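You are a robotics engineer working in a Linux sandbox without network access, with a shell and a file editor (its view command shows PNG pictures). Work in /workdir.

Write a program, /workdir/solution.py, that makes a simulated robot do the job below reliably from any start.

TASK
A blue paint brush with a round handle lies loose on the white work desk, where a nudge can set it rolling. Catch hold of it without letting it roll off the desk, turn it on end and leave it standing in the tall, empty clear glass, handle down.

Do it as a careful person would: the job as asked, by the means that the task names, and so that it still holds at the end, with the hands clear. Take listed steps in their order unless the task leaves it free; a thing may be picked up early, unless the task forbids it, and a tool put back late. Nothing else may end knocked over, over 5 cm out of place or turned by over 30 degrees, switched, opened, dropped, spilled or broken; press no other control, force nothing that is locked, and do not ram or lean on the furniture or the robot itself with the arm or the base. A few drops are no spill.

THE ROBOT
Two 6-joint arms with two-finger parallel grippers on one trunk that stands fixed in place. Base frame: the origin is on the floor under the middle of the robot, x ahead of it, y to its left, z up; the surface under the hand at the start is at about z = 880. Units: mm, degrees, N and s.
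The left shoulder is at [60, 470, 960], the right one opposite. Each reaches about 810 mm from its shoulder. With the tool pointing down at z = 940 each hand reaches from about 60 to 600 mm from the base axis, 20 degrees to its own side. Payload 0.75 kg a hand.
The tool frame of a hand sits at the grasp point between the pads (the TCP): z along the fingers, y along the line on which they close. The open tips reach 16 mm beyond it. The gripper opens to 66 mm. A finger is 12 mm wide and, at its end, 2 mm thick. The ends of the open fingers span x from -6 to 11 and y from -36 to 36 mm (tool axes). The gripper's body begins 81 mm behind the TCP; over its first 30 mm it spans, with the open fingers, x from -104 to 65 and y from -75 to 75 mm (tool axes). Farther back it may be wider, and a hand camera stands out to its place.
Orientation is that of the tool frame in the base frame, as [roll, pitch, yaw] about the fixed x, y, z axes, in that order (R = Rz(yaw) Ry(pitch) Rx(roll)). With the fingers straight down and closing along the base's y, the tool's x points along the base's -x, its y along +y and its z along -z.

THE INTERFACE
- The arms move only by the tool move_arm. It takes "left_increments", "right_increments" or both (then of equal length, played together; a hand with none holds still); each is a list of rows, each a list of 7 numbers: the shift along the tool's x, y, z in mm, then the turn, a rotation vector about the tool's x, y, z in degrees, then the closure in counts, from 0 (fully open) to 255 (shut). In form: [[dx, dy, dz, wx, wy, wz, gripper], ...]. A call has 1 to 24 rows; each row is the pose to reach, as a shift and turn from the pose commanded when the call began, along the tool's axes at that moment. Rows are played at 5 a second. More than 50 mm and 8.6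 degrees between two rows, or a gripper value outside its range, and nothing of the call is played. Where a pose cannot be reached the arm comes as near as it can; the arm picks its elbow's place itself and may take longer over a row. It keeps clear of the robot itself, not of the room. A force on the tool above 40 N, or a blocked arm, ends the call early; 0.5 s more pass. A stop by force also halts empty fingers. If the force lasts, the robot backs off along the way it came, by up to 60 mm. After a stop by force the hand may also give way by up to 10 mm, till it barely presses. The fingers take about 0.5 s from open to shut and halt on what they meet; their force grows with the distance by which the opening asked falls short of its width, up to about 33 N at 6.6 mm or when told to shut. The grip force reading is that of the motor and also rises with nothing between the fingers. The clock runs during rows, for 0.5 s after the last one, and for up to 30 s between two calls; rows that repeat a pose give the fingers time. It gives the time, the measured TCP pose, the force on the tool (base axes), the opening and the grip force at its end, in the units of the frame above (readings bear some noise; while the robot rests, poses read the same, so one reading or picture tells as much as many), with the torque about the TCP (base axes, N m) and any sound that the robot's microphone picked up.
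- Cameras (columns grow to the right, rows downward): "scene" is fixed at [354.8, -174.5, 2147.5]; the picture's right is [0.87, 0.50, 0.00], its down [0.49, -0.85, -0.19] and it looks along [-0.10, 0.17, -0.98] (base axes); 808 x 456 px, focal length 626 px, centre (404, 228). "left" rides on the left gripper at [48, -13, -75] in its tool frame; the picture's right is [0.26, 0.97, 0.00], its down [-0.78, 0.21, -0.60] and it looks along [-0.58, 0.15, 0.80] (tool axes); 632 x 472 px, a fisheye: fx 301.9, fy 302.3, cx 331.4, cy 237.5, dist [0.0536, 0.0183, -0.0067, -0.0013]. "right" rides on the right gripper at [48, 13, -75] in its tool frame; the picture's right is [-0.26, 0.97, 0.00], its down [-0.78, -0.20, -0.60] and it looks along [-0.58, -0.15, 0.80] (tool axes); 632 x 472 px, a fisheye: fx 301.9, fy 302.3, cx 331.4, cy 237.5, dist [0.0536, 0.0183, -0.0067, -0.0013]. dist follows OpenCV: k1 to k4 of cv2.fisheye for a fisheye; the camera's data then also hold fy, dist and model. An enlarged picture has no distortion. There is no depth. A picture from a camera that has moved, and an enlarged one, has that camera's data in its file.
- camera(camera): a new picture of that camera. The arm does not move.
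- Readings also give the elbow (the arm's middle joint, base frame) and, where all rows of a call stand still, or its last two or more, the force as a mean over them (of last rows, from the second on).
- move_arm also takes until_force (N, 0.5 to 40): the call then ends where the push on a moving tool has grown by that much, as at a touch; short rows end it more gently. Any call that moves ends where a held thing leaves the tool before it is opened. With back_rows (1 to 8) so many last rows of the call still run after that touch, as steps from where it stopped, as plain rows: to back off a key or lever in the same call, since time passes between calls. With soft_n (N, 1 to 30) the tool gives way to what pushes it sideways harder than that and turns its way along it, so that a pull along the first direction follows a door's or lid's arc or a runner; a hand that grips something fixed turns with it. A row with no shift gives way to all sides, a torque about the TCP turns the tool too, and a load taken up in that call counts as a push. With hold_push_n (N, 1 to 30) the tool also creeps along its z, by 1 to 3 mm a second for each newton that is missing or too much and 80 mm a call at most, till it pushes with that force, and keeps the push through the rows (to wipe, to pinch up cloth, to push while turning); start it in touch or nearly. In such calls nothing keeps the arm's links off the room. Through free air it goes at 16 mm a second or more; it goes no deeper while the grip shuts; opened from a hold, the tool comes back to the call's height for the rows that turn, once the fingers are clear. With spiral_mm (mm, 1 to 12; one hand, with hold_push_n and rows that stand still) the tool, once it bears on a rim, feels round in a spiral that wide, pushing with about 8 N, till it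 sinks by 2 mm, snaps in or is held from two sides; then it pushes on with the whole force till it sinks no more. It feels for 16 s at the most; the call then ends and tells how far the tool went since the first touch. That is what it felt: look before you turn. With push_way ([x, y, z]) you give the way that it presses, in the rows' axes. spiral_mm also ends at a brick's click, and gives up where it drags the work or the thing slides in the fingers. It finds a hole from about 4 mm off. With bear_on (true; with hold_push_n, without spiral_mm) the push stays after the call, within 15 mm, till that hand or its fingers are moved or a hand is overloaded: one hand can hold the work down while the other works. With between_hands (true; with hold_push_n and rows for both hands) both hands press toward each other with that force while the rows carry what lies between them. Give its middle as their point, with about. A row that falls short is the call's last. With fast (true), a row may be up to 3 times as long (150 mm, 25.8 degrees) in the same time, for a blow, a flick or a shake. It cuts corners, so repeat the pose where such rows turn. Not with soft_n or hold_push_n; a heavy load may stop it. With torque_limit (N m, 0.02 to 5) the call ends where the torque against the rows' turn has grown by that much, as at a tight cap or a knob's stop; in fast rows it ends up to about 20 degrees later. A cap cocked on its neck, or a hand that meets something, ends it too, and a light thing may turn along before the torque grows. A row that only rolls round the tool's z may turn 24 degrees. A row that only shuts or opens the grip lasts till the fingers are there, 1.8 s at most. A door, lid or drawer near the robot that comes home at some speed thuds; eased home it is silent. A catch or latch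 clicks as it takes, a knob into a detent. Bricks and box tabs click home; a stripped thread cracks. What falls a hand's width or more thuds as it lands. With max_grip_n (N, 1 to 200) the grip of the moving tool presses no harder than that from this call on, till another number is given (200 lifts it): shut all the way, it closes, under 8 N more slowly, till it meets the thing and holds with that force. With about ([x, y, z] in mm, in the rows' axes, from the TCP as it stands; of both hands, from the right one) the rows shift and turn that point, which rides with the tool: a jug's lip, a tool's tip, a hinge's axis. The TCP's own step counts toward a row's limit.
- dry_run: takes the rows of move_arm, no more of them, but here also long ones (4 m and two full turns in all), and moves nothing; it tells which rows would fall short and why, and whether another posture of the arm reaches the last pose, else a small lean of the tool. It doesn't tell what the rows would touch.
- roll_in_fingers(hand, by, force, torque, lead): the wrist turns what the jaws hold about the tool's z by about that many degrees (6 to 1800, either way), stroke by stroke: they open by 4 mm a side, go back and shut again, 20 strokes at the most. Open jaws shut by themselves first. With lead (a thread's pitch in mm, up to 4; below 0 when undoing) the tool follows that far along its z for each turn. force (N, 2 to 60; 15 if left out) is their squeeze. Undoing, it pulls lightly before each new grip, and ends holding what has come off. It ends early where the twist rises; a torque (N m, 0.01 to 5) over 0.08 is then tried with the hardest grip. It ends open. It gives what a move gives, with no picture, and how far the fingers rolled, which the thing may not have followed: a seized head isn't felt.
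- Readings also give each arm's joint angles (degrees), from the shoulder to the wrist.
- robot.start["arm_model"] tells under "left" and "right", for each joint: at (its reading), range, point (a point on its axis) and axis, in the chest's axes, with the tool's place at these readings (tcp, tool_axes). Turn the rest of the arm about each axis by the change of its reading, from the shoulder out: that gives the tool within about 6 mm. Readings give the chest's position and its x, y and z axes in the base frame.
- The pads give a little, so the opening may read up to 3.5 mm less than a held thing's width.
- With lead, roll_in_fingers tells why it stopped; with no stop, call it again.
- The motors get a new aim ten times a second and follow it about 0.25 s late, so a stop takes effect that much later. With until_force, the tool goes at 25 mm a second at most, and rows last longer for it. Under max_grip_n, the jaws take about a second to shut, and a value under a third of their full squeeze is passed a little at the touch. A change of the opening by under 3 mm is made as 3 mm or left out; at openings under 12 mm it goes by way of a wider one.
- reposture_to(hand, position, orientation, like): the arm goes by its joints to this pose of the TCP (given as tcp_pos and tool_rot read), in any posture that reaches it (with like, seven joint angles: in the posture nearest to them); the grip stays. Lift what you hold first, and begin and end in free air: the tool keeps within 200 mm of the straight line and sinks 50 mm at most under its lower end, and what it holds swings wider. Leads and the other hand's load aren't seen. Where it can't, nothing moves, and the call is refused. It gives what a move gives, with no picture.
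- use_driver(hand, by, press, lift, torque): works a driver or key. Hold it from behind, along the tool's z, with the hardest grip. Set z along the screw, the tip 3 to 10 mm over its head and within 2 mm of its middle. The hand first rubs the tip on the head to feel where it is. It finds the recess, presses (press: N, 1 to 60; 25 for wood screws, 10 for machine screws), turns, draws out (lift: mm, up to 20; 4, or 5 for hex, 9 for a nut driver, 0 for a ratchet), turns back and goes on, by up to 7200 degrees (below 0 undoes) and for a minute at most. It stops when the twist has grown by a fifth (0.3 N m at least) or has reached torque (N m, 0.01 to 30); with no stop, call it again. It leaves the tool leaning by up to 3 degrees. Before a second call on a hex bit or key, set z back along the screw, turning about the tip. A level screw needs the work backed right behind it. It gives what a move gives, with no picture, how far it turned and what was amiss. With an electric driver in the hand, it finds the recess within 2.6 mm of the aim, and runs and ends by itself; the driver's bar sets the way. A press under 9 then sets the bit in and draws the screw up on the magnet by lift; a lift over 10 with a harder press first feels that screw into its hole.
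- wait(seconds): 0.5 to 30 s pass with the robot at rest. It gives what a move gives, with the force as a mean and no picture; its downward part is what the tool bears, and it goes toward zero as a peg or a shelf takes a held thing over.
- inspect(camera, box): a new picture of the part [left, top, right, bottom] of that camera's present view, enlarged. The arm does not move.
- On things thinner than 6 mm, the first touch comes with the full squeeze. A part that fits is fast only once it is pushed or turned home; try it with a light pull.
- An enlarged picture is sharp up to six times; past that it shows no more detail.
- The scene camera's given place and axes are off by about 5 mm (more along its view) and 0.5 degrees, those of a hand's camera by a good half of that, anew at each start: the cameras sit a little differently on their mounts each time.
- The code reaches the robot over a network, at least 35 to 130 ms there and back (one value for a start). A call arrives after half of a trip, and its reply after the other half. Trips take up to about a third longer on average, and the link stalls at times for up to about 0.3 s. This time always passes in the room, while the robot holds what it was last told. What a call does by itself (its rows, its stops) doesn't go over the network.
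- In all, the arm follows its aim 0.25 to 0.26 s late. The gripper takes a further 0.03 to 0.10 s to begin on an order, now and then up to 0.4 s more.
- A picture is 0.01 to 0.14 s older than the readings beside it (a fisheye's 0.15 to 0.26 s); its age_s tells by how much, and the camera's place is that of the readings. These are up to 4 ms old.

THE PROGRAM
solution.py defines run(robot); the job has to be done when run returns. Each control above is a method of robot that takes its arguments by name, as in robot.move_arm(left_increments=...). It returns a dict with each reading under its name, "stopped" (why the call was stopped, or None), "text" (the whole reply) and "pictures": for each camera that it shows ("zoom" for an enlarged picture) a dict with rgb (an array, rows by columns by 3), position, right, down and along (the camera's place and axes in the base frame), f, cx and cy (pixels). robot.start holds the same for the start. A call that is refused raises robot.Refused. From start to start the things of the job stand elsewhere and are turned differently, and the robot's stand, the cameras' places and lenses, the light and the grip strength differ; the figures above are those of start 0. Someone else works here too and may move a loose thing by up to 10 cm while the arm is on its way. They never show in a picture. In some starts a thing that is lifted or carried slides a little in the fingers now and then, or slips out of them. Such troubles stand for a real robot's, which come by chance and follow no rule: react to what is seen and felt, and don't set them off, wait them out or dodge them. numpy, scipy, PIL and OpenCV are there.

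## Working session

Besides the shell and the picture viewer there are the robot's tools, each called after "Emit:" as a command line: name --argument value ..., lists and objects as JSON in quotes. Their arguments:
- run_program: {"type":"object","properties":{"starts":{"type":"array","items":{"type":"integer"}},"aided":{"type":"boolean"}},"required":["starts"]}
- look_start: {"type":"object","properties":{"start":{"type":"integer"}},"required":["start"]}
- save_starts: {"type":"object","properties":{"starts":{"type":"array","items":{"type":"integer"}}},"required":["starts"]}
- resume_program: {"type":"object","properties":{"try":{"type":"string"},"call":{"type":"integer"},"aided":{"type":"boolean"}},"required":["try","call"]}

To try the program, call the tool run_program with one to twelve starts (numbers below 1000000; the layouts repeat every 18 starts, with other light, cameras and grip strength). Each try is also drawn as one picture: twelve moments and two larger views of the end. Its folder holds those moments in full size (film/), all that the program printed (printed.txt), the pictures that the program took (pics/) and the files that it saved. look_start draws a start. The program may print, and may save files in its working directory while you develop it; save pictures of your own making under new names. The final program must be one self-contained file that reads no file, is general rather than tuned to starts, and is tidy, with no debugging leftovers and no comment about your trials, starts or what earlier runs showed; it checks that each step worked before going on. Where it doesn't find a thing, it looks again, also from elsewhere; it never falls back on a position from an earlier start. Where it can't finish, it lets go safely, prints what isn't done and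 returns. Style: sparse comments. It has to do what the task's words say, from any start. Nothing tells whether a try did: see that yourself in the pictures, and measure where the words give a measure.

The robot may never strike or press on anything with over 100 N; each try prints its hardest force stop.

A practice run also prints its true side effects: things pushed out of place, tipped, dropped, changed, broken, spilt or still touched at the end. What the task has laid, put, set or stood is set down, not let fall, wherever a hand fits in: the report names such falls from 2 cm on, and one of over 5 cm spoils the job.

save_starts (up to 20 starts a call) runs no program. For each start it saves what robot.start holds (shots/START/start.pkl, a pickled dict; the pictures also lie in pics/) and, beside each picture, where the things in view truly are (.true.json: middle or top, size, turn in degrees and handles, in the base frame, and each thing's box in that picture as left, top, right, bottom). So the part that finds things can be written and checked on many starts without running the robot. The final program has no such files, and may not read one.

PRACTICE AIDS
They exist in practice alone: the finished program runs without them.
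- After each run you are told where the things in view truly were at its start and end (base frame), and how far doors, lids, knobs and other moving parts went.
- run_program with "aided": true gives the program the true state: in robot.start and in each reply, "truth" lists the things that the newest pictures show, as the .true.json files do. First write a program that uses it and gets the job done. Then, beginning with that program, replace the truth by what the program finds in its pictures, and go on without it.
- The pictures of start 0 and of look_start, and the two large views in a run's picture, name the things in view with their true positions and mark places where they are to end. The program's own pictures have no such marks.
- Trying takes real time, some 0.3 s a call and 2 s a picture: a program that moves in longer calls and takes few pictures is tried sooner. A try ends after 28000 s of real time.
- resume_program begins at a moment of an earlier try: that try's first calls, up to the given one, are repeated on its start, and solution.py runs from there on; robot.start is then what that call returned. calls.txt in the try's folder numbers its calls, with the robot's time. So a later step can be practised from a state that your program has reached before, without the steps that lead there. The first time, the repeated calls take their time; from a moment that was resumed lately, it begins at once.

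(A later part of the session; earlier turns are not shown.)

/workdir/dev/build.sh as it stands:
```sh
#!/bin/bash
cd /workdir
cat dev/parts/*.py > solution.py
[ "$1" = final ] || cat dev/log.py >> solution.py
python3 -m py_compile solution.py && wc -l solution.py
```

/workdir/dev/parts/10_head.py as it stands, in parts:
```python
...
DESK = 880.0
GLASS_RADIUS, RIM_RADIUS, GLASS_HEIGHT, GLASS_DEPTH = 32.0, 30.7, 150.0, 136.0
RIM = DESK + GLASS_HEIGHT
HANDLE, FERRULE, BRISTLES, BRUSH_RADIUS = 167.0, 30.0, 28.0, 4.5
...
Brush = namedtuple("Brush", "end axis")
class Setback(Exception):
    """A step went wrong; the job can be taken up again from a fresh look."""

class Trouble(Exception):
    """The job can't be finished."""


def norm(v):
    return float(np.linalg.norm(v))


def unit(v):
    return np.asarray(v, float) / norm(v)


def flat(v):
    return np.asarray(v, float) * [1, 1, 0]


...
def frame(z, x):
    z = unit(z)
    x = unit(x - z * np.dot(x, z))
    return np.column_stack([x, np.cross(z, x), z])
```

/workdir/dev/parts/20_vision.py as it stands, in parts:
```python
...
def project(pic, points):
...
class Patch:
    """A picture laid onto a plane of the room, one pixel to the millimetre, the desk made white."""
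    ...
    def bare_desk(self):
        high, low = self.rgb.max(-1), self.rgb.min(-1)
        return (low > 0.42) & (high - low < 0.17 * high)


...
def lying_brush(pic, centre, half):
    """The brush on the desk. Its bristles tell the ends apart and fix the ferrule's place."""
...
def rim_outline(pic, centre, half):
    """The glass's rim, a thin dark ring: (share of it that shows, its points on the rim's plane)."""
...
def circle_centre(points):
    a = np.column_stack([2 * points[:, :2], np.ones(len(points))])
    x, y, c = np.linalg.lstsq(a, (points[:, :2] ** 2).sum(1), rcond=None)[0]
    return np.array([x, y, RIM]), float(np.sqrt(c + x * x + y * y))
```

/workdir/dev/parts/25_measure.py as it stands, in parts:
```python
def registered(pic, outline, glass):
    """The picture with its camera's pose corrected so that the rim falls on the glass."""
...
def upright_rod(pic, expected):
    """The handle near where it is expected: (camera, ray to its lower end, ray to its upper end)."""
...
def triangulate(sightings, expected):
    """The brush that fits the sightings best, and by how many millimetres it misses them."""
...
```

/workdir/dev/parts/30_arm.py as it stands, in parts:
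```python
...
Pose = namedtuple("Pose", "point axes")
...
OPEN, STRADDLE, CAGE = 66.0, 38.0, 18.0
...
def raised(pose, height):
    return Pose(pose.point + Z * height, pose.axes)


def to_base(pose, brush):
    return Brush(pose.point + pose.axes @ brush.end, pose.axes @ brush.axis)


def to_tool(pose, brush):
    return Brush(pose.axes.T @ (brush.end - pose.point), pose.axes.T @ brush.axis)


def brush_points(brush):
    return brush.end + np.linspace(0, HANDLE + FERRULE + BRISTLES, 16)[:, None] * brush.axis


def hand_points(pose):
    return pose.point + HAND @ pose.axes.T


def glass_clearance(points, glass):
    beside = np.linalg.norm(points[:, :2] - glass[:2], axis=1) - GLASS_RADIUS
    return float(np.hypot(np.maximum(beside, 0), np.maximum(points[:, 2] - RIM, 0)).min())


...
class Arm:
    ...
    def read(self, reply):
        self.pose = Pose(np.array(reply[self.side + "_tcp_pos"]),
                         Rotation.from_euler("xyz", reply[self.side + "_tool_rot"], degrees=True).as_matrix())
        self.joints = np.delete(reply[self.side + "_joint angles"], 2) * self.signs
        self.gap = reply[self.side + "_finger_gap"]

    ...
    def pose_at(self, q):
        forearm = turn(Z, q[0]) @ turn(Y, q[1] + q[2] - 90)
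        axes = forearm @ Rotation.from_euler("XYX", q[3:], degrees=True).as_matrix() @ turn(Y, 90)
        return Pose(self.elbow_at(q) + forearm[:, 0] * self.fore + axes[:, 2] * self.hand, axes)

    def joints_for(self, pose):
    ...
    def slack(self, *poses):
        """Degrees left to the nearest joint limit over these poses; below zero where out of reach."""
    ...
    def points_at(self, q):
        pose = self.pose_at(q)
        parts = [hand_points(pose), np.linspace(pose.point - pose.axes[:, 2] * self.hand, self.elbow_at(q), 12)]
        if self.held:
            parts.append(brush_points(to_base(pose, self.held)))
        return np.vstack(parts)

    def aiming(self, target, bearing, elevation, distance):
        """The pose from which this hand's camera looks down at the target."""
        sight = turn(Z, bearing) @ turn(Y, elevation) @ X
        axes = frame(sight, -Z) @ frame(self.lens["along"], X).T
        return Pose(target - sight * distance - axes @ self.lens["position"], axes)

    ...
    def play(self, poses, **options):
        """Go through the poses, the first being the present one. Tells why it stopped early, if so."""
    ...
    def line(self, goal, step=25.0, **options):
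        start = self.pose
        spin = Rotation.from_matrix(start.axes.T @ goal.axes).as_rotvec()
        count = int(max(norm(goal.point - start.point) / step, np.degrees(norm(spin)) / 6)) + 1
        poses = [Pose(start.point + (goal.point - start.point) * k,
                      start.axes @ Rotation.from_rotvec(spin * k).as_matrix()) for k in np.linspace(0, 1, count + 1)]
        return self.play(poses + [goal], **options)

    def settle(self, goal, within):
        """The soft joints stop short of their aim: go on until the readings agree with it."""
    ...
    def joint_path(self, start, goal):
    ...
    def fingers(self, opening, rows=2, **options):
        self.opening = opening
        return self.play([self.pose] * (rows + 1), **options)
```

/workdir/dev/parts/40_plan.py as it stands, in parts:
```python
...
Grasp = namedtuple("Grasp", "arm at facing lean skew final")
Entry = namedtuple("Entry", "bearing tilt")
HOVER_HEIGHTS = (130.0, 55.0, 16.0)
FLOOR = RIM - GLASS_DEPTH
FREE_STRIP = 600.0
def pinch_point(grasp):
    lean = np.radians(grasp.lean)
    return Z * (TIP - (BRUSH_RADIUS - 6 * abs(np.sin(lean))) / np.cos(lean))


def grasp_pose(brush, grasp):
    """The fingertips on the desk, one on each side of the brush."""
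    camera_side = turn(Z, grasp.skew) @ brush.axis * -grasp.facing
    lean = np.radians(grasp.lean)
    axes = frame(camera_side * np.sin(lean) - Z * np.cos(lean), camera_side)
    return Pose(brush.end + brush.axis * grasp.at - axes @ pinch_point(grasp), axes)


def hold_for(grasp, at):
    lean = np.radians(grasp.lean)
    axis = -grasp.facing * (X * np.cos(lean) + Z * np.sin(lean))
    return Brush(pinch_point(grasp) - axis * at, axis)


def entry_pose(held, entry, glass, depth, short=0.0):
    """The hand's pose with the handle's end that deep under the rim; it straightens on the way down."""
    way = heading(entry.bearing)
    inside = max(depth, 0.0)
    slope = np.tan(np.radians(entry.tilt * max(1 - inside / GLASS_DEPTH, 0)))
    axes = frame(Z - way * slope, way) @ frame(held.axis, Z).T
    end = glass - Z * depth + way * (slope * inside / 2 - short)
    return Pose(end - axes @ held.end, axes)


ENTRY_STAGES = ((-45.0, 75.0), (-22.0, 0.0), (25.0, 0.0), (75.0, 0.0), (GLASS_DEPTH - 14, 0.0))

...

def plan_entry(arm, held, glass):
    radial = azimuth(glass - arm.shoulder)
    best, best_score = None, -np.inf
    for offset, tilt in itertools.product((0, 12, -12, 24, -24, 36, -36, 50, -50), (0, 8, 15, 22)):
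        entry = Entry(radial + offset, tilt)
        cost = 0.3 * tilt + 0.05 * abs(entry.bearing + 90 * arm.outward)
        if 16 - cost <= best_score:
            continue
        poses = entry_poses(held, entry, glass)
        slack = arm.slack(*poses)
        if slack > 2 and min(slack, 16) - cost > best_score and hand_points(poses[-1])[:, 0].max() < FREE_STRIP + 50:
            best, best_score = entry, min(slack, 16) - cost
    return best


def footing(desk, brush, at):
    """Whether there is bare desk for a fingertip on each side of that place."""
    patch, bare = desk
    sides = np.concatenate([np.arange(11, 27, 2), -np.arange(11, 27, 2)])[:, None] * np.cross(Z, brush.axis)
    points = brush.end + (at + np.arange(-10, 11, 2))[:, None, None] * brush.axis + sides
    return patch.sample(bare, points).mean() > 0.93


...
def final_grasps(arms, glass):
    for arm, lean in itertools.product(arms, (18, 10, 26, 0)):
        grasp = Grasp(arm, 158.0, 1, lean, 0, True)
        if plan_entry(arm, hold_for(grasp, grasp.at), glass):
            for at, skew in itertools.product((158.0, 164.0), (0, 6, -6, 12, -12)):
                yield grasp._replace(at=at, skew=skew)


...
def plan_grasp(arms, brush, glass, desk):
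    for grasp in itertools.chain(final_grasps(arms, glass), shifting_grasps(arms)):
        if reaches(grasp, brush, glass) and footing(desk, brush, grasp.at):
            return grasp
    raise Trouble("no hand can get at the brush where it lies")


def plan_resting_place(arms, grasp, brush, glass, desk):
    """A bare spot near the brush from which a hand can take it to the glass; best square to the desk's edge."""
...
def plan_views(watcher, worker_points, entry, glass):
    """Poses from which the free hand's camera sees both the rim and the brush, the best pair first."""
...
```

View /workdir/runs/008_start8/film.png

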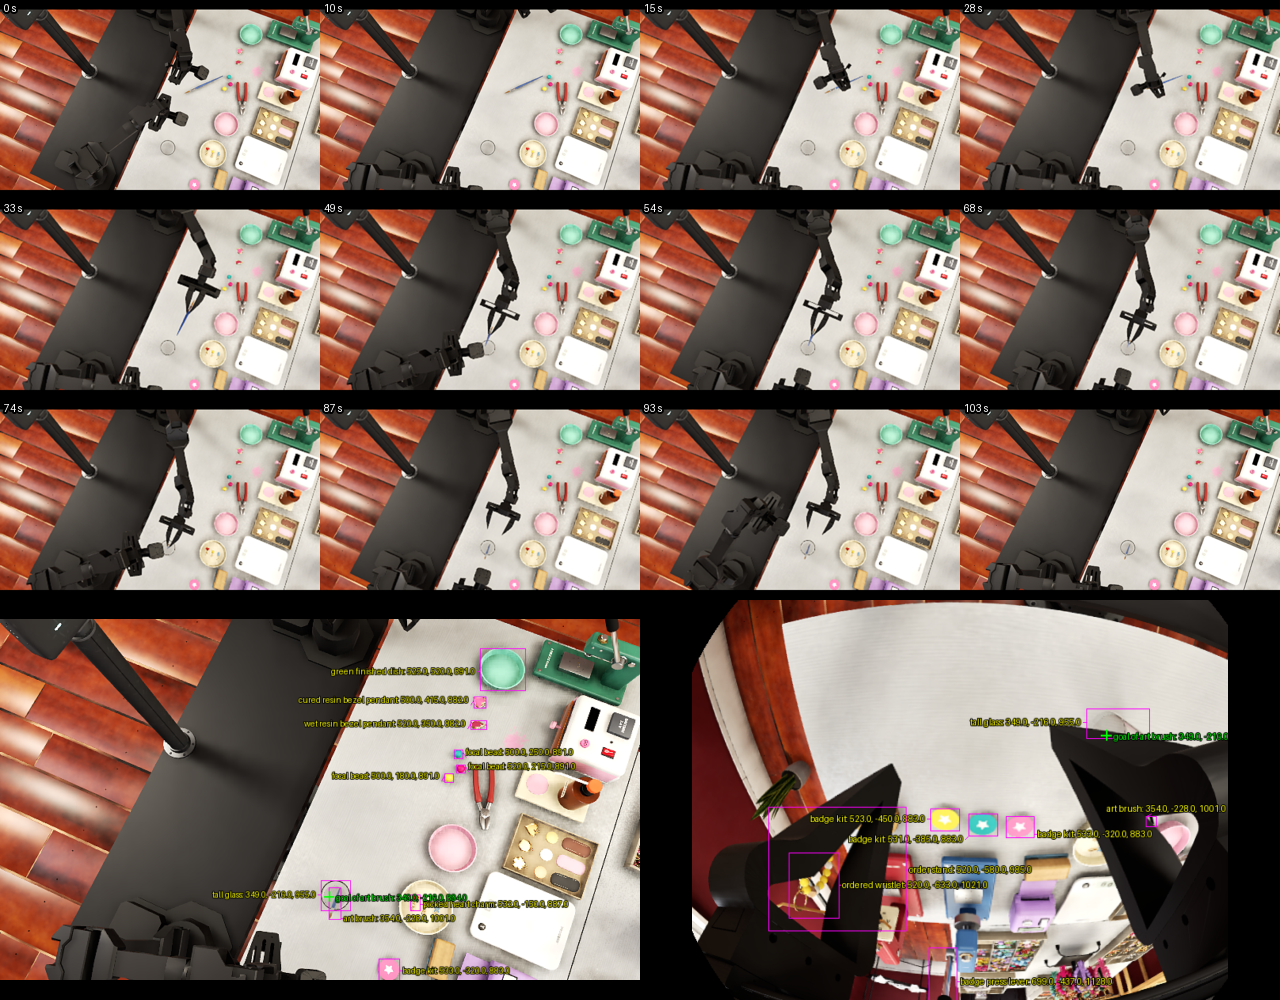

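```bash
cd /workdir; python3 - <<'E'
import pickle,json
S=pickle.load(open('shots/0/start.pkl','rb'))
print(S['arm_model']['left'])
print(open('shots/0/pics/000_scene.true.json').read()[:1500])
E
cat runs/008_start8/calls.txt | head -20; grep -v '^ *$\|rim_out\|upright\|insp\|move r' runs/008_start0/printed.txt | cut -c1-190 | sed -n 1,22p
```

```text
{'at': [49.68, 3.79, 0.0, 81.4, -0.01, 95.39, 49.63], 'range': [[-175.0, 175.0], [-104.0, 70.0], [0.0, 0.0], [2.0, 178.0], [-175.0, 175.0], [-105.0, 126.0], [-175.0, 175.0]], 'point': [[60.0, 470.0, -48.0], [60.0, 470.0, 0.0], [60.0, 470.0, 0.0], [111.3, 409.6, 295.4], [240.2, 257.6, 312.2], [304.7, 181.6, 320.5], [304.0, 182.5, 215.8]], 'axis': [[0.0, 0.0, -1.0], [0.7625, 0.647, 0.0], [0.0, 0.0, 0.0], [0.7625, 0.647, 0.0], [-0.6448, 0.7598, -0.0838], [0.7624, 0.6471, 0.0001], [0.0065, -0.0079, 0.9999]], 'slides': [False, False, False, False, False, False, False], 'tcp': [303.5, 183.2, 120.8], 'tool_axes': [[-1.0, 0.0001, 0.0057], [0.0001, 1.0, 0.0079], [-0.0057, 0.0079, -1.0]]}
{"time_s": 0.0, "things": [{"name": "art brush", "centre": [359.0, 204.0, 885.0], "size": [225.0, 9.0, 10.0], "yaw": 66.0, "tilt": 0, "foot_top_z": [880.0, 890.0], "box": [450, 170, 521, 222]}, {"name": "jar of brushes", "top": [376.0, -155.0, 894.0], "size": [41.0, 41.0], "yaw": -113.0}, {"name": "tall glass", "centre": [376.0, -155.0, 955.0], "size": [64.0, 62.0, 150.0], "yaw": -113.0, "tilt": 0, "foot_top_z": [880.0, 1030.0], "box": [399, 327, 435, 364]}, {"name": "focal bead", "centre": [500.0, 230.0, 891.0], "size": [22.0, 22.0, 22.0], "yaw": -90.0, "tilt": 0, "foot_top_z": [880.0, 902.0], "box": [555, 207, 565, 217]}, {"name": "focal bead", "centre": [500.0, 300.0, 891.0], "size": [22.0, 22.0, 22.0], "yaw": -90.0, "tilt": 0, "foot_top_z": [880.0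, 902.0], "box": [570, 178, 581, 189]}, {"name": "focal bead", "centre": [520.0, 265.0, 891.0], "size": [22.0, 22.0, 22.0], "yaw": -90.0, "tilt": 0, "foot_top_z": [880.0, 902.0], "box": [571, 197, 582, 208]}, {"name": "picked heart charm", "centre": [532.0, -100.0, 887.0], "size": [40.0, 21.0, 7.0], "yaw": -84.0, "tilt": 0, "foot_top_z": [884.0, 891.0], "box": [492, 351, 505, 371]}, {"name": "picked star charm", "centre": [560.0, -100.0, 887.0], "size": [40.0, 21.0, 7.0], "yaw": -90.0, "tilt": 0, "foot_top_z": [884.0, 891.0], "box": [505, 360, 517, 379]}, {"name": "cream sorting dish", "centre": [560.0, -100.0, 891.0], "size": [125.0, 125.0, 22.0], "yaw": -90.0, "tilt": 0, "foot_top_z": [880.0, 902.0], "box": [478, 335, 544, 403]
1 1.2 s move_arm
2 4.8 s move_arm
3 6.0 s move_arm
4 9.6 s move_arm
5 9.7 s camera
6 10.2 s inspect
7 15.4 s move_arm
8 15.5 s camera
9 17.6 s move_arm
10 17.6 s camera
11 19.1 s move_arm
12 19.1 s camera
13 21.1 s move_arm
14 21.1 s camera
15 22.4 s move_arm
16 23.7 s move_arm
17 25.7 s move_arm
18 28.1 s move_arm
19 29.5 s move_arm
20 33.5 s move_arm
#1 1.2 move l n3 d[  0.2   0.3 -30. ] p[ 301.7  184.9 1111.4] f[ -9.2  11.1 -10.3] gap65.9 gf0.0 B[359, 204, 885] y66 t0 z[880, 890] G[376, -155] t0
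#2 4.1 move l n11 d[ 21.8 225.3 -28.1] p[ 283.8  408.5 1141.7] f[11.2 -3.4  7.3] gap65.9 gf0.1 B[359, 204, 885] y66 t0 z[880, 890] G[376, -155] t0
#5 8.9 came scene B[359, 204, 885] y66 t0 z[880, 890] G[376, -155] t0
     lying_brush end[303.8  97.3 884.5] mid[348.6 200.4 884.5] axis[0.4, 0.92, 0.0] az66
     plan_grasp ('left', (158.0, 1, 18, 0, True))
#7 13.6 move l n14 d[-125.6 -134.1  114.6] p[ 365.8  248.6 1027.4] f[-9.8  7.6 -3.4] gap38.1 gf0.1 B[359, 204, 885] y66 t0 z[880, 890] G[376, -155] t0
#8 13.6 came left B[359, 204, 885] y66 t0 z[880, 890] G[376, -155] t0
     lying_brush end[312.2 102.8 884.5] mid[360.9 204.2 884.5] axis[0.43, 0.9, 0.0] az64
#9 15.8 move l n7 d[-29.2 -15.   69.8] p[384.4 245.5 955.3] f[-0.8 -0.3  4. ] gap38.1 gf0.1 B[359, 204, 885] y66 t0 z[880, 890] G[376, -155] t0
#10 15.8 came left B[359, 204, 885] y66 t0 z[880, 890] G[376, -155] t0
     lying_brush end[310.3 102.7 884.5] mid[358.9 204.2 884.5] axis[0.43, 0.9, 0.0] az64
#11 17.3 move l n4 d[-14.3   5.4  39.7] p[381.9 248.9 914.5] f[ 1.7 -1.9  6.2] gap38.1 gf0.1 B[359, 204, 885] y66 t0 z[880, 890] G[376, -155] t0
#12 17.3 came left B[359, 204, 885] y66 t0 z[880, 890] G[376, -155] t0
     lying_brush end[308.7 102.5 884.5] mid[357.5 203.8 884.5] axis[0.43, 0.9, 0.0] az64
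#13 20.0 move l n12 d[-7.9  2.7 29.4] p[379.1 250.6 894.6] f[-6.   2.4 -1.8] gap38.1 gf0.1 STOP stopped in row 10 (left hand): the force on the tool changed by as much as was asked; the  B[3
#14 20.0 came left B[359, 204, 885] y66 t0 z[880, 890] G[376, -155] t0
     lying_brush end[307.7 102.4 884.5] mid[356.6 203.8 884.5] axis[0.43, 0.9, 0.0] az64
#15 21.4 move l n2 d[0. 0. 0.] p[378.  250.9 894.9] f[-9.3  5.4 -1.4] gap18.1 gf0.1 B[359, 204, 885] y66 t0 z[880, 890] G[376, -155] t0
#16 22.7 move l n4 d[-1.6 -0.1  4.8] p[377.9 250.5 894.4] f[-1.8  0.8 -1.6] gap18.1 gf0.1 STOP stopped in row 4 (left hand): the force on the tool changed by as much as was asked; the c B[35
#17 25.1 move l n6 d[0. 0. 0.] p[378.1 250.5 894.5] f[-4.1  1.7  0.1] gap7.0 gf25.2 B[359, 204, 885] y67 t2 z[880, 890] G[376, -155] t0
#18 27.6 move l n9 d[ 18.8   0.7 -57. ] p[375.1 252.  944.9] f[ 0.9 -0.4 -9.5] gap7.0 gf24.8 B[355, 206, 935] y67 t3 z[930, 941] G[376, -155] t0
     plan_views (Entry(bearing=-87.67011545506472, tilt=8), [array([ 224.7, -237. , 1225.2]), array([ 367.8, -305.4, 1165.2]), array([ 292.8, -284.6, 1165.2]), array([ 203.1, -153.8, 1225.2]
```

```bash
cd /workdir; cp -r dev/parts dev/parts_v1; python3 - <<'E'
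import re
p='dev/parts/40_plan.py'; s=open(p).read()
old=s[s.index('ENTRY_STAGES = '):s.index('def plan_entry')]
new='''ENTRY_STAGES = ((-45.0, 75.0), (-22.0, 0.0), (25.0, 0.0), (75.0, 0.0), (GLASS_DEPTH - 16, 0.0))


def backed_off(pose):
    return Pose(pose.point - unit(flat(pose.axes[:, 2])) * 95 + Z * 25, pose.axes)


def entry_poses(held, entry, glass):
    poses = [entry_pose(held, entry, glass, *stage) for stage in ENTRY_STAGES + ((GLASS_DEPTH, 0),)]
    return poses + [backed_off(poses[-1])]


def clears_rim(held, entry, glass):
    """Whether the hand stays off the glass with the handle as good as on its bottom."""
    return glass_clearance(hand_points(entry_pose(held, entry, glass, GLASS_DEPTH - 8)), glass) > 8


'''
s=s.replace(old,new)
s=s.replace('''        if slack > 2 and min(slack, 16) - cost > best_score and hand_points(poses[-1])[:, 0].max() < FREE_STRIP + 50:
            best, best_score = entry, min(slack, 16) - cost
    return best
''','''        if slack > 2 and min(slack, 16) - cost > best_score and hand_points(poses[-1])[:, 0].max() < FREE_STRIP + 50:
            best, best_score = entry, min(slack, 16) - cost
    return best if best and clears_rim(held, best, glass) else None
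''')
s=s.replace("grasp = Grasp(arm, 158.0, 1, lean, 0, True)","grasp = Grasp(arm, FINAL_HOLDS[0], 1, lean, 0, True)")
s=s.replace("itertools.product((158.0, 164.0), (0, 6, -6, 12, -12))","itertools.product(FINAL_HOLDS, (0, 6, -6, 12, -12))")
s=s.replace("HOVER_HEIGHTS = (130.0, 55.0, 16.0)","HOVER_HEIGHTS = (130.0, 55.0, 16.0)\nFINAL_HOLDS = (176.0, 160.0)")
open(p,'w').write(s)
E
cat > dev/parts/50_job.py <<'E'

# ---------------------------------------------------------------- the job

GRIP_FORCE = 25
EMPTY_GAP = 1.5
ATTEMPTS = 10


class Job:
    def __init__(self, robot):
        self.robot = robot
        self.arms = [Arm(robot, side, self.take_readings) for side in ("left", "right")]
        self.glass = self.desk = self.grasp = self.source = None
        self.maybe_in_glass = False
        self.views, self.way_out = [], []

    def take_readings(self, reply):
        for arm in self.arms:
            arm.read(reply)

    def other(self, arm):
        return self.arms[arm is self.arms[0]]

    def holder(self):
        return next((arm for arm in self.arms if arm.held), None)

    def pause(self, seconds):
        self.take_readings(self.robot.wait(seconds=seconds))

    def picture(self, camera):
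        return self.robot.camera(camera=camera)["pictures"][camera]

    def close_up(self, arm, points, margin):
        """An enlarged picture of these points, by that arm's camera or else by the scene camera."""
        camera = arm.camera() if arm else self.robot.start["pictures"]["scene"]
        rows, columns = camera["rgb"].shape[:2]
        u, v = project(camera, np.array(points))
        pad = margin * camera["f"] / norm(np.mean(points, 0) - camera["position"])
        box = np.clip([u.min() - pad, v.min() - pad, u.max() + pad, v.max() + pad], 0, [columns, rows] * 2)
        name = arm.side if arm else "scene"
        if min(box[2:] - box[:2]) < 16:
            return self.picture(name)
        return self.robot.inspect(camera=name, box=[int(edge) for edge in box])["pictures"]["zoom"]

    def check(self, stopped=None):
        arm = self.holder()
        if arm and stopped:
            self.pause(1.0)
        if arm and arm.gap < EMPTY_GAP:
            arm.held = None
            raise Setback("the brush slipped out of the fingers")
        if stopped:
            raise Setback(f"a move was cut short ({stopped})")

    def is_clear(self, points, others):
        x, y, z = points.T
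        among_tall_things = (x > FREE_STRIP + 50) | ((x > 440) & (y < -440))
        if z.min() < DESK + 35 or (z[among_tall_things] < RIM + 170).any() or others.query(points)[0].min() < 35:
            return False
        if self.glass is None:
            return z.min() > RIM + 25
        standing_brush = 90 if self.maybe_in_glass and not self.holder() else 0
        return glass_clearance(points - Z * standing_brush, self.glass) > 32

    def ways_up(self, arm, pose):
        """Poses above this one from which to swing freely, as (detour, pose)."""
        inward = unit(flat(arm.shoulder - pose.point))
        ways = [(0.0, pose)]
        for rise, back in itertools.product((30, 60, 100, 150, 200), (0, 50)):
            above = Pose(pose.point + Z * rise + inward * back, pose.axes)
            if arm.slack(above) < -6:
                continue
            if back and self.glass is not None:
                sweep = np.linspace(hand_points(pose), hand_points(above), 8)
                if glass_clearance(np.vstack(sweep), self.glass) < min(glass_clearance(sweep[0], self.glass) - 1, 30):
                    continue
            if not back or pose.point[2] > DESK + 60:
                ways.append((rise + 3.0 * back, above))
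        return ways

    def travel(self, arm, goal):
        """Swing to the goal by the joints, rising first or coming down last where the way isn't clear."""
        other = self.other(arm)
        others = cKDTree(other.points_at(other.joints))
        routes = itertools.product(self.ways_up(arm, arm.pose), self.ways_up(arm, goal))
        for (rise, start), (drop, end) in sorted(routes, key=lambda route: route[0][0] + route[1][0]):
            if arm.slack(end) < -6:
                continue
            path = arm.joint_path(arm.joints_for(start) if rise else arm.joints, arm.joints_for(end))
            if all(self.is_clear(arm.points_at(q), others) for q in path):
                if rise:
                    self.check(arm.line(start))
                path = arm.joint_path(arm.joints, path[-1])
                self.check(arm.play([arm.pose_at(q) for q in (*path, path[-1])]))
                if drop:
                    self.check(arm.line(goal))
                return
        raise NoWay(f"no clear way for the {arm.side} arm")

    def park(self, arm):
        place = np.array([280.0, 410.0 * arm.outward, RIM + 110])
        if norm(arm.pose.point - place) > 25:
            self.travel(arm, Pose(place, frame(-Z, arm.shoulder - place)))

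    def park_both(self):
        first, second = sorted(self.arms, key=lambda arm: -arm.pose.point[2])
        try:
            self.park(first)
        except NoWay:
            first, second = second, first
            self.park(first)
        self.park(second)

    def hand_pictures(self, height):
        """Pictures of the desk from several places, as (arm, picture, middle of the view)."""
        for arm, (y, bearing) in itertools.product(self.arms, ((330, 0), (160, 30), (0, 45), (-130, 60))):
            target = np.array([380.0, y * arm.outward, height])
            poses = [arm.aiming(target, -bearing * arm.outward, elevation,
                                (RIM + 215 - height) / np.sin(np.radians(elevation))) for elevation in (65, 55, 45)]
            pose = next((pose for pose in poses if arm.slack(pose) > 0), None)
            if pose and not arm.held:
                try:
                    self.park(self.other(arm))
                    self.travel(arm, pose)
                except NoWay:
                    continue
                yield arm, self.picture(arm.side), target

    def glass_in(self, arm, pic, centre, half):
        share, outline = rim_outline(pic, centre, half)
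        if share < 0.3:
            return None
        guess = circle_centre(outline)[0]
        share, outline = rim_outline(self.close_up(arm, [guess], 55), guess, 60)
        return circle_centre(outline)[0] if share > 0.6 else None

    def glass_from_above(self, scene):
        return self.glass_in(None, scene, X * 240, 430)

    def find_glass(self, scene):
        glass = self.glass_from_above(scene)
        if glass is None:
            self.glass = None
            self.park_both()
            glass = self.glass_from_above(self.picture("scene"))
        if glass is None:
            sightings = (self.glass_in(arm, pic, middle, 250) for arm, pic, middle in self.hand_pictures(RIM))
            glass = next((seen for seen in sightings if seen is not None), None)
        if glass is None:
            raise Lost("the glass is nowhere to be seen")
        self.glass = glass

    def glass_has_moved(self):
        """A quick look from above; a glass that the arms hide counts as unmoved."""
        glass = self.glass_in(None, self.picture("scene"), self.glass, 160)
        if glass is None or norm(glass - self.glass) < 12:
            return False
        self.glass = glass
        return True

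    def find_brush(self, scene):
        """The brush where it lies, and the picture that shows it."""
        views = itertools.chain([(scene, [330, 60, 0], 560)],
                                ((pic, middle, 330) for _, pic, middle in self.hand_pictures(DESK)))
        for pic, middle, half in views:
            brush = lying_brush(pic, middle, half)
            if brush and not (self.maybe_in_glass and could_be_standing(brush, self.glass)):
                return brush, pic
        raise Lost("the brush is nowhere to be seen on the desk")

    def touch_down(self, arm, pose):
        for _ in range(4):
            stopped = arm.line(raised(pose, -13), 3, until_force=5)
            self.check()
            if not stopped:
                raise Setback("nothing under the fingertips")
            if arm.pose.point[2] - pose.point[2] < 7:
                return
        raise Setback("something is in the fingertips' way")

    def follow(self, grasp, brush, allowed):
        """The brush as the hand's own camera sees it now; it must not have strayed from where it was."""
        place = brush.end + brush.axis * grasp.at
        seen = lying_brush(self.picture(grasp.arm.side), place, 240)
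        if not seen or norm(seen.end + seen.axis * grasp.at - place) > allowed or seen.axis @ brush.axis < 0.96:
            raise Setback("the brush has moved")
        return seen

    def pick_up(self, grasp, brush):
        arm = grasp.arm
        self.park(self.other(arm))
        arm.opening = STRADDLE
        self.travel(arm, raised(grasp_pose(brush, grasp), HOVER_HEIGHTS[0]))
        brush = self.follow(grasp, brush, 45)
        for height, allowed in zip(HOVER_HEIGHTS[1:], (24, 16)):
            if glass_clearance(hand_points(grasp_pose(brush, grasp)), self.glass) < 3:
                raise Setback("the glass is too near")
            self.check(arm.line(raised(grasp_pose(brush, grasp), height), 15))
            brush = self.follow(grasp, brush, allowed)
        for _ in range(5):
            off = grasp_pose(brush, grasp).point - arm.pose.point
            if abs(off @ np.cross(Z, brush.axis)) < 3.5 and abs(off @ brush.axis) < 5:
                break
            self.check(arm.line(raised(grasp_pose(brush, grasp), HOVER_HEIGHTS[-1]), 8))
            brush = self.follow(grasp, brush, 10)

        self.touch_down(arm, grasp_pose(brush, grasp))
        brush = self.follow(grasp, brush, 12)
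        self.check(arm.fingers(CAGE))
        arm.line(raised(arm.pose, -5), 2, until_force=4)
        self.check(arm.fingers(0, 6, max_grip_n=GRIP_FORCE))
        if not EMPTY_GAP < arm.gap < 13:
            self.let_go(arm)
            raise Setback("the fingers missed the brush")
        pinch = arm.pose.point + arm.pose.axes @ pinch_point(grasp)
        arm.held = hold_for(grasp, (pinch - brush.end) @ brush.axis)
        self.grasp, self.source = grasp, brush
        self.check(arm.line(raised(arm.pose, 60), 8))

    def let_go(self, arm):
        """Open by stages, so that the brush comes to rest between the fingers."""
        arm.held = None
        arm.fingers(CAGE, 5)
        arm.fingers(STRADDLE, 4)
        arm.line(raised(arm.pose, 60), 10)

    def lay_down(self, arm, spot):
        pose = grasp_pose(spot, present_grasp(self.grasp, arm.held))
        self.park(self.other(arm))
        self.travel(arm, raised(pose, 60))
        self.check(arm.line(raised(pose, 20), 12))
        self.touch_down(arm, pose)
        self.let_go(arm)

    def sight(self, watcher, expected):
        """One look at the handle, from a camera whose pose is corrected by the rim in the same picture."""
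        pic = self.close_up(watcher, [self.glass, expected.end, expected.end + expected.axis * HANDLE * 0.8], 65)
        share, outline = rim_outline(pic, self.glass, 110)
        if share < 0.5 or norm(circle_centre(outline)[0] - self.glass) > 60:
            return None
        return upright_rod(registered(pic, outline, self.glass), expected)

    def measure(self, watcher, expected):
        """Where the brush is relative to the glass, from two places; None if it can't be made out."""
        sightings = []
        for view in list(self.views):
            try:
                if norm(view.point - watcher.pose.point) > 20:
                    self.travel(watcher, view)
                sighting = self.sight(watcher, expected)
            except NoWay:
                sighting = None
            self.views = [other for other in self.views if other is not view]
            self.views.insert(0 if sighting else len(self.views), view)
            if not sighting:
                continue
            for earlier in sightings:
                brush, miss = triangulate([earlier, sighting], expected)
                if miss < 4:
                    return brush
            sightings.append(sighting)
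        return None

    def line_up(self, arm, entry, stage):
        """Bring the handle's end to that stage of its way into the glass, and see that it is there."""
        depth, short = stage
        for _ in range(4):
            goal = entry_pose(arm.held, entry, self.glass, *stage)
            self.check(arm.line(goal, 10))
            self.check(arm.settle(goal, 6))
            seen = self.measure(self.other(arm), to_base(arm.pose, arm.held))
            self.check()
            if depth < 0 and self.glass_has_moved():
                raise Setback("the glass has moved")
            if not seen:
                raise Setback("the brush can't be made out at the glass")
            arm.held = to_tool(arm.pose, seen)
            if arm.slack(*entry_poses(arm.held, entry, self.glass)) < -4 or not clears_rim(arm.held, entry, self.glass):
                raise Setback("the brush has shifted in the fingers")
            if depth > 0 and norm(flat(seen.end - self.glass)) > RIM_RADIUS:
                raise Setback("the handle is outside the glass")
            wanted = to_base(entry_pose(arm.held, entry, self.glass, *stage), arm.held)
            if short or norm(flat(seen.end - wanted.end)) < (8 if depth < 0 else 13):
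                return
        raise Setback("the handle won't line up with the glass")

    def stand_in_glass(self, arm, entry):
        poses = entry_poses(arm.held, entry, self.glass)
        sweep = np.vstack([arm.points_at(arm.joints_for(pose)) for pose in poses])
        self.views = plan_views(self.other(arm), sweep, entry, self.glass)
        self.travel(arm, poses[0])
        self.maybe_in_glass = True
        for stage in ENTRY_STAGES:
            self.line_up(arm, entry, stage)
            self.way_out.insert(0, arm.pose)

        floor = entry_pose(arm.held, entry, self.glass, GLASS_DEPTH - 2)
        for _ in range(5):
            left = arm.pose.point[2] - floor.point[2]
            if left < 2.5:
                break
            self.check(arm.line(raised(floor, max(left - 7, 0)), 2.5))
        if arm.pose.point[2] - floor.point[2] > 12:
            raise Setback("the handle doesn't reach the bottom of the glass")
        arm.held = None
        arm.fingers(CAGE, 5)
        self.leave_glass(arm)

    def leave_glass(self, arm):
        """Back away from the glass: with the brush by the way it came, without it open-handed."""
        way_out, self.way_out = self.way_out, []
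        if not way_out:
            return
        if arm.held:
            for pose in way_out:
                if pose.point[2] > arm.pose.point[2] - 5:
                    arm.line(pose, 10)
            self.check()
        if not arm.held:
            arm.fingers(OPEN, 5)
            away = backed_off(arm.pose)
            arm.line(raised(arm.pose, 15), 8)
            arm.line(away, 10)

    def stands(self):
        """Whether the handle rises out of the glass, steeply and with its upper end at the right height."""
        self.pause(1.5)
        neck = self.measure(self.other(self.grasp.arm), Brush(flat(self.glass) + Z * (FLOOR + HANDLE - 6), -Z))
        if not neck or neck.axis[2] > -0.85:
            return False
        at_rim = neck.end + neck.axis * (RIM - neck.end[2]) / neck.axis[2]
        return norm(at_rim - self.glass) < GLASS_RADIUS + 4 and abs(neck.end[2] - FLOOR - HANDLE + 6) < 22

    def fetch(self):
        self.park_both()
        scene = self.picture("scene")
        self.find_glass(scene)
        brush, pic = self.find_brush(scene)
        self.maybe_in_glass = False
        self.desk = desk_map(pic, brush)
        self.pick_up(plan_grasp(self.arms, brush, self.glass, self.desk), brush)

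    def attempt(self):
        """Take the job on from whatever state it is in; True once the brush stands in the glass."""
        if self.grasp:
            self.leave_glass(self.grasp.arm)
        if self.holder():
            self.park(self.other(self.holder()))
            self.find_glass(self.picture("scene"))
        elif self.maybe_in_glass and self.stands():
            return True
        else:
            self.fetch()
            self.glass_has_moved()

        arm = self.holder()
        entry = self.grasp.final and plan_entry(arm, arm.held, self.glass)
        if not entry:
            grasp = present_grasp(self.grasp, arm.held)
            self.lay_down(arm, plan_resting_place(self.arms, grasp, self.source, self.glass, self.desk))
            return False
        self.stand_in_glass(arm, entry)
        return self.stands()

    def work(self):
        lost = 0
        for _ in range(ATTEMPTS):
            try:
                if self.attempt():
                    return
            except Setback as setback:
                lost += isinstance(setback, Lost)
                if lost > 1:
                    raise Trouble(setback) from None
                print(f"Taking a fresh look: {setback}.")
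        raise Trouble("too many attempts failed")

    def clear_hands(self):
        """Put the brush back if it is still held, and take both hands away."""
        try:
            if self.grasp:
                self.leave_glass(self.grasp.arm)
            if self.holder():
                self.lay_down(self.holder(), self.source)
            self.park_both()
        except (Setback, self.robot.Refused) as hindrance:
            print(f"The hands couldn't be cleared away: {hindrance}.")


def run(robot):
    job = Job(robot)
    try:
        job.work()
        print("The brush stands in the glass, handle down.")
    except (Trouble, robot.Refused) as trouble:
        print(f"Not done: the brush wasn't seen standing in the glass ({trouble}).")
    job.clear_hands()
E
python3 - <<'E'
p='/workdir/dev/parts/10_head.py'; s=open(p).read()
s=s.replace('''class Trouble(Exception):''','''class NoWay(Setback):
    """No free path was found; nothing has moved."""


class Lost(Setback):
    """A thing wasn't found from anywhere."""


class Trouble(Exception):''')
open(p,'w').write(s)
p='/workdir/dev/parts/40_plan.py'; s=open(p).read()
s=s.replace('''def entry_pose(held''','''def present_grasp(grasp, held):
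    """The grasp as it has become after the brush turned or slid in the fingers."""
    lean = np.degrees(np.arcsin(-grasp.facing * held.axis[2]))
    return grasp._replace(at=float((pinch_point(grasp) - held.end) @ held.axis), lean=float(lean), skew=0)


def entry_pose(held''')
s=s.replace('''def footing(''','''def desk_map(pic, brush):
    """Where the desk is bare, the brush's own place counted as bare."""
    patch = Patch(pic, X * 330 + Z * DESK, 600)
    bare = patch.bare_desk().astype(np.uint8)
    ends = (brush_points(brush)[[0, -1]] - patch.centre)[:, :2] + patch.half
    cv2.line(bare, *map(tuple, ends.astype(int).tolist()), 1, 17)
    return patch, bare > 0


def could_be_standing(brush, glass):
    """A brush in the glass, taken for a lying one, seems to run out from the glass's foot."""
    foot = flat(glass - brush.end)
    return abs(foot @ np.cross(Z, brush.axis)) < GLASS_RADIUS + 15 and -25 < foot @ brush.axis < HANDLE


def footing(''')
open(p,'w').write(s)
E
dev/build.sh; python3 dev/t_plan.py
```

```text
1106 solution.py
0 left (176.0, 1, 18, 0, True) q[-23.  12. 108. -21.  61. -79.] clr 339 | entry -87 8 slack 16 q5 [-64. -57. -67.] views [(30, 45), (90, 35), (60, 45), (0, 45)] 0.1 0.0 0.1
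1 left (160.0, 1, 18, 0, True) q[-42.  41.  61.   2.  96.   5.] clr 43 | entry -95 0 slack 43 q5 [-68. -66. -87.] views [(30, 45), (90, 35), (60, 45)] 0.0 0.0 0.1
2 left (176.0, 1, 18, 0, True) q[-37.  28.  84. -10.  84. -31.] clr 198 | entry -85 8 slack 25 q5 [-67. -62. -73.] views [(30, 45), (90, 35), (60, 45), (0, 45)] 0.0 0.0 0.1
3 left (176.0, 1, 18, 0, True) q[-49.   8. 114.  17.  45. 127.] clr 218 | entry -87 8 slack 25 q5 [-67. -62. -73.] views [(15, 45), (75, 45), (45, 45), (105, 35), (-15, 35)] 0.0 0.0 0.1
4 left (176.0, 1, 18, 0, True) q[-50.   5. 119.   8.  39. 159.] clr 197 | entry -94 8 slack 20 q5 [-72. -69. -74.] views [(30, 45), (90, 35), (60, 45), (0, 45)] 0.0 0.0 0.1
5 left (176.0, 1, 18, 0, True) q[-65.  23.  91.  20.  67.  81.] clr 139 | entry -99 8 slack 25 q5 [-68. -63. -74.] views [(0, 45), (60, 45), (30, 45), (90, 45), (-30, 35)] 0.0 0.0 0.1
6 left (176.0, 1, 18, 0, True) q[-19.  21.  95. -18.  70. -66.] clr 218 | entry -92 0 slack 33 q5 [-64. -60. -81.] views [(30, 45), (90, 35), (60, 45), (0, 35)] 0.0 0.0 0.1
7 left (176.0, 1, 18, 0, True) q[-57.  39.  64.  15.  87.  55.] clr 43 | entry -73 0 slack 15 q5 [-51. -44. -77.] views [(15, 35), (60, 35)] 0.0 0.0 0.1
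8 left (176.0, 1, 18, 0, True) q[-58.  29.  82.  18.  75.  67.] clr 176 | entry -79 15 slack 12 q5 [-74. -60. -42.] views [(30, 45), (90, 35), (60, 45), (0, 45)] 0.0 0.0 0.1
9 left (176.0, 1, 18, 0, True) q[-38.  11. 111.  21.  61.  76.] clr 247 | entry -75 8 slack 18 q5 [-65. -57. -68.] views [(15, 35), (75, 35), (45, 35)] 0.0 0.0 0.1
10 left (176.0, 1, 18, 0, True) q[-53.  19.  98.  18.  71.  61.] clr 50 | entry -95 0 slack 39 q5 [-65. -62. -82.] views [(30, 45), (90, 35), (60, 45), (0, 35)] 0.0 0.0 0.1
11 left (160.0, 1, 18, 0, True) q[-53.  39.  64.   0.  95.   0.] clr 60 | entry -95 0 slack 27 q5 [-60. -58. -95.] views [(15, 35), (75, 45), (45, 45), (105, 45)] 0.0 0.0 0.1
12 left (176.0, 1, 18, 0, True) q[-29.  34.  73. -16.  82. -59.] clr 241 | entry -82 15 slack 20 q5 [-80. -74. -60.] views [(30, 45), (90, 35), (60, 45), (0, 45)] 0.0 0.0 0.1
13 left (176.0, 1, 18, 0, True) q[-34.  30.  80.  -1.  88.  -4.] clr 314 | entry -97 8 slack 25 q5 [-68. -63. -75.] views [(15, 45), (75, 45), (45, 45), (-15, 45), (105, 45)] 0.0 0.0 0.1
14 left (176.0, 1, 18, 0, True) q[-45.   8. 115.  19.  65.  61.] clr 97 | entry -85 0 slack 27 q5 [-58. -56. -91.] views [(30, 45), (90, 35), (60, 45)] 0.0 0.0 0.1
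15 left (176.0, 1, 10, -6, True) q[-49.  41.  59.   2.  90.  14.] clr 182 | entry -95 8 slack 25 q5 [-82. -76. -90.] views [(0, 45), (60, 45), (30, 45), (90, 35)] 0.0 0.0 0.1
16 left (120.0, -1, 15, 0, False) q[-41.  18.  99. -11.  74. -42.] clr 34 -> [380. 240. 884.] 180 left (176.0, 1, 18, 0, True) | entry -86 0 slack 32 q5 [-62. -59. -92.] views [(30, 35), (90, 35), (60, 35)] 0.1 0.3 0.1
17 left (176.0, 1, 18, 0, True) q[-61.  17. 101.  20.  57.  99.] clr 102 | entry -88 0 slack 25 q5 [-54. -48. -82.] views [(15, 45), (75, 45), (45, 45), (105, 35)] 0.0 0.0 0.1
```

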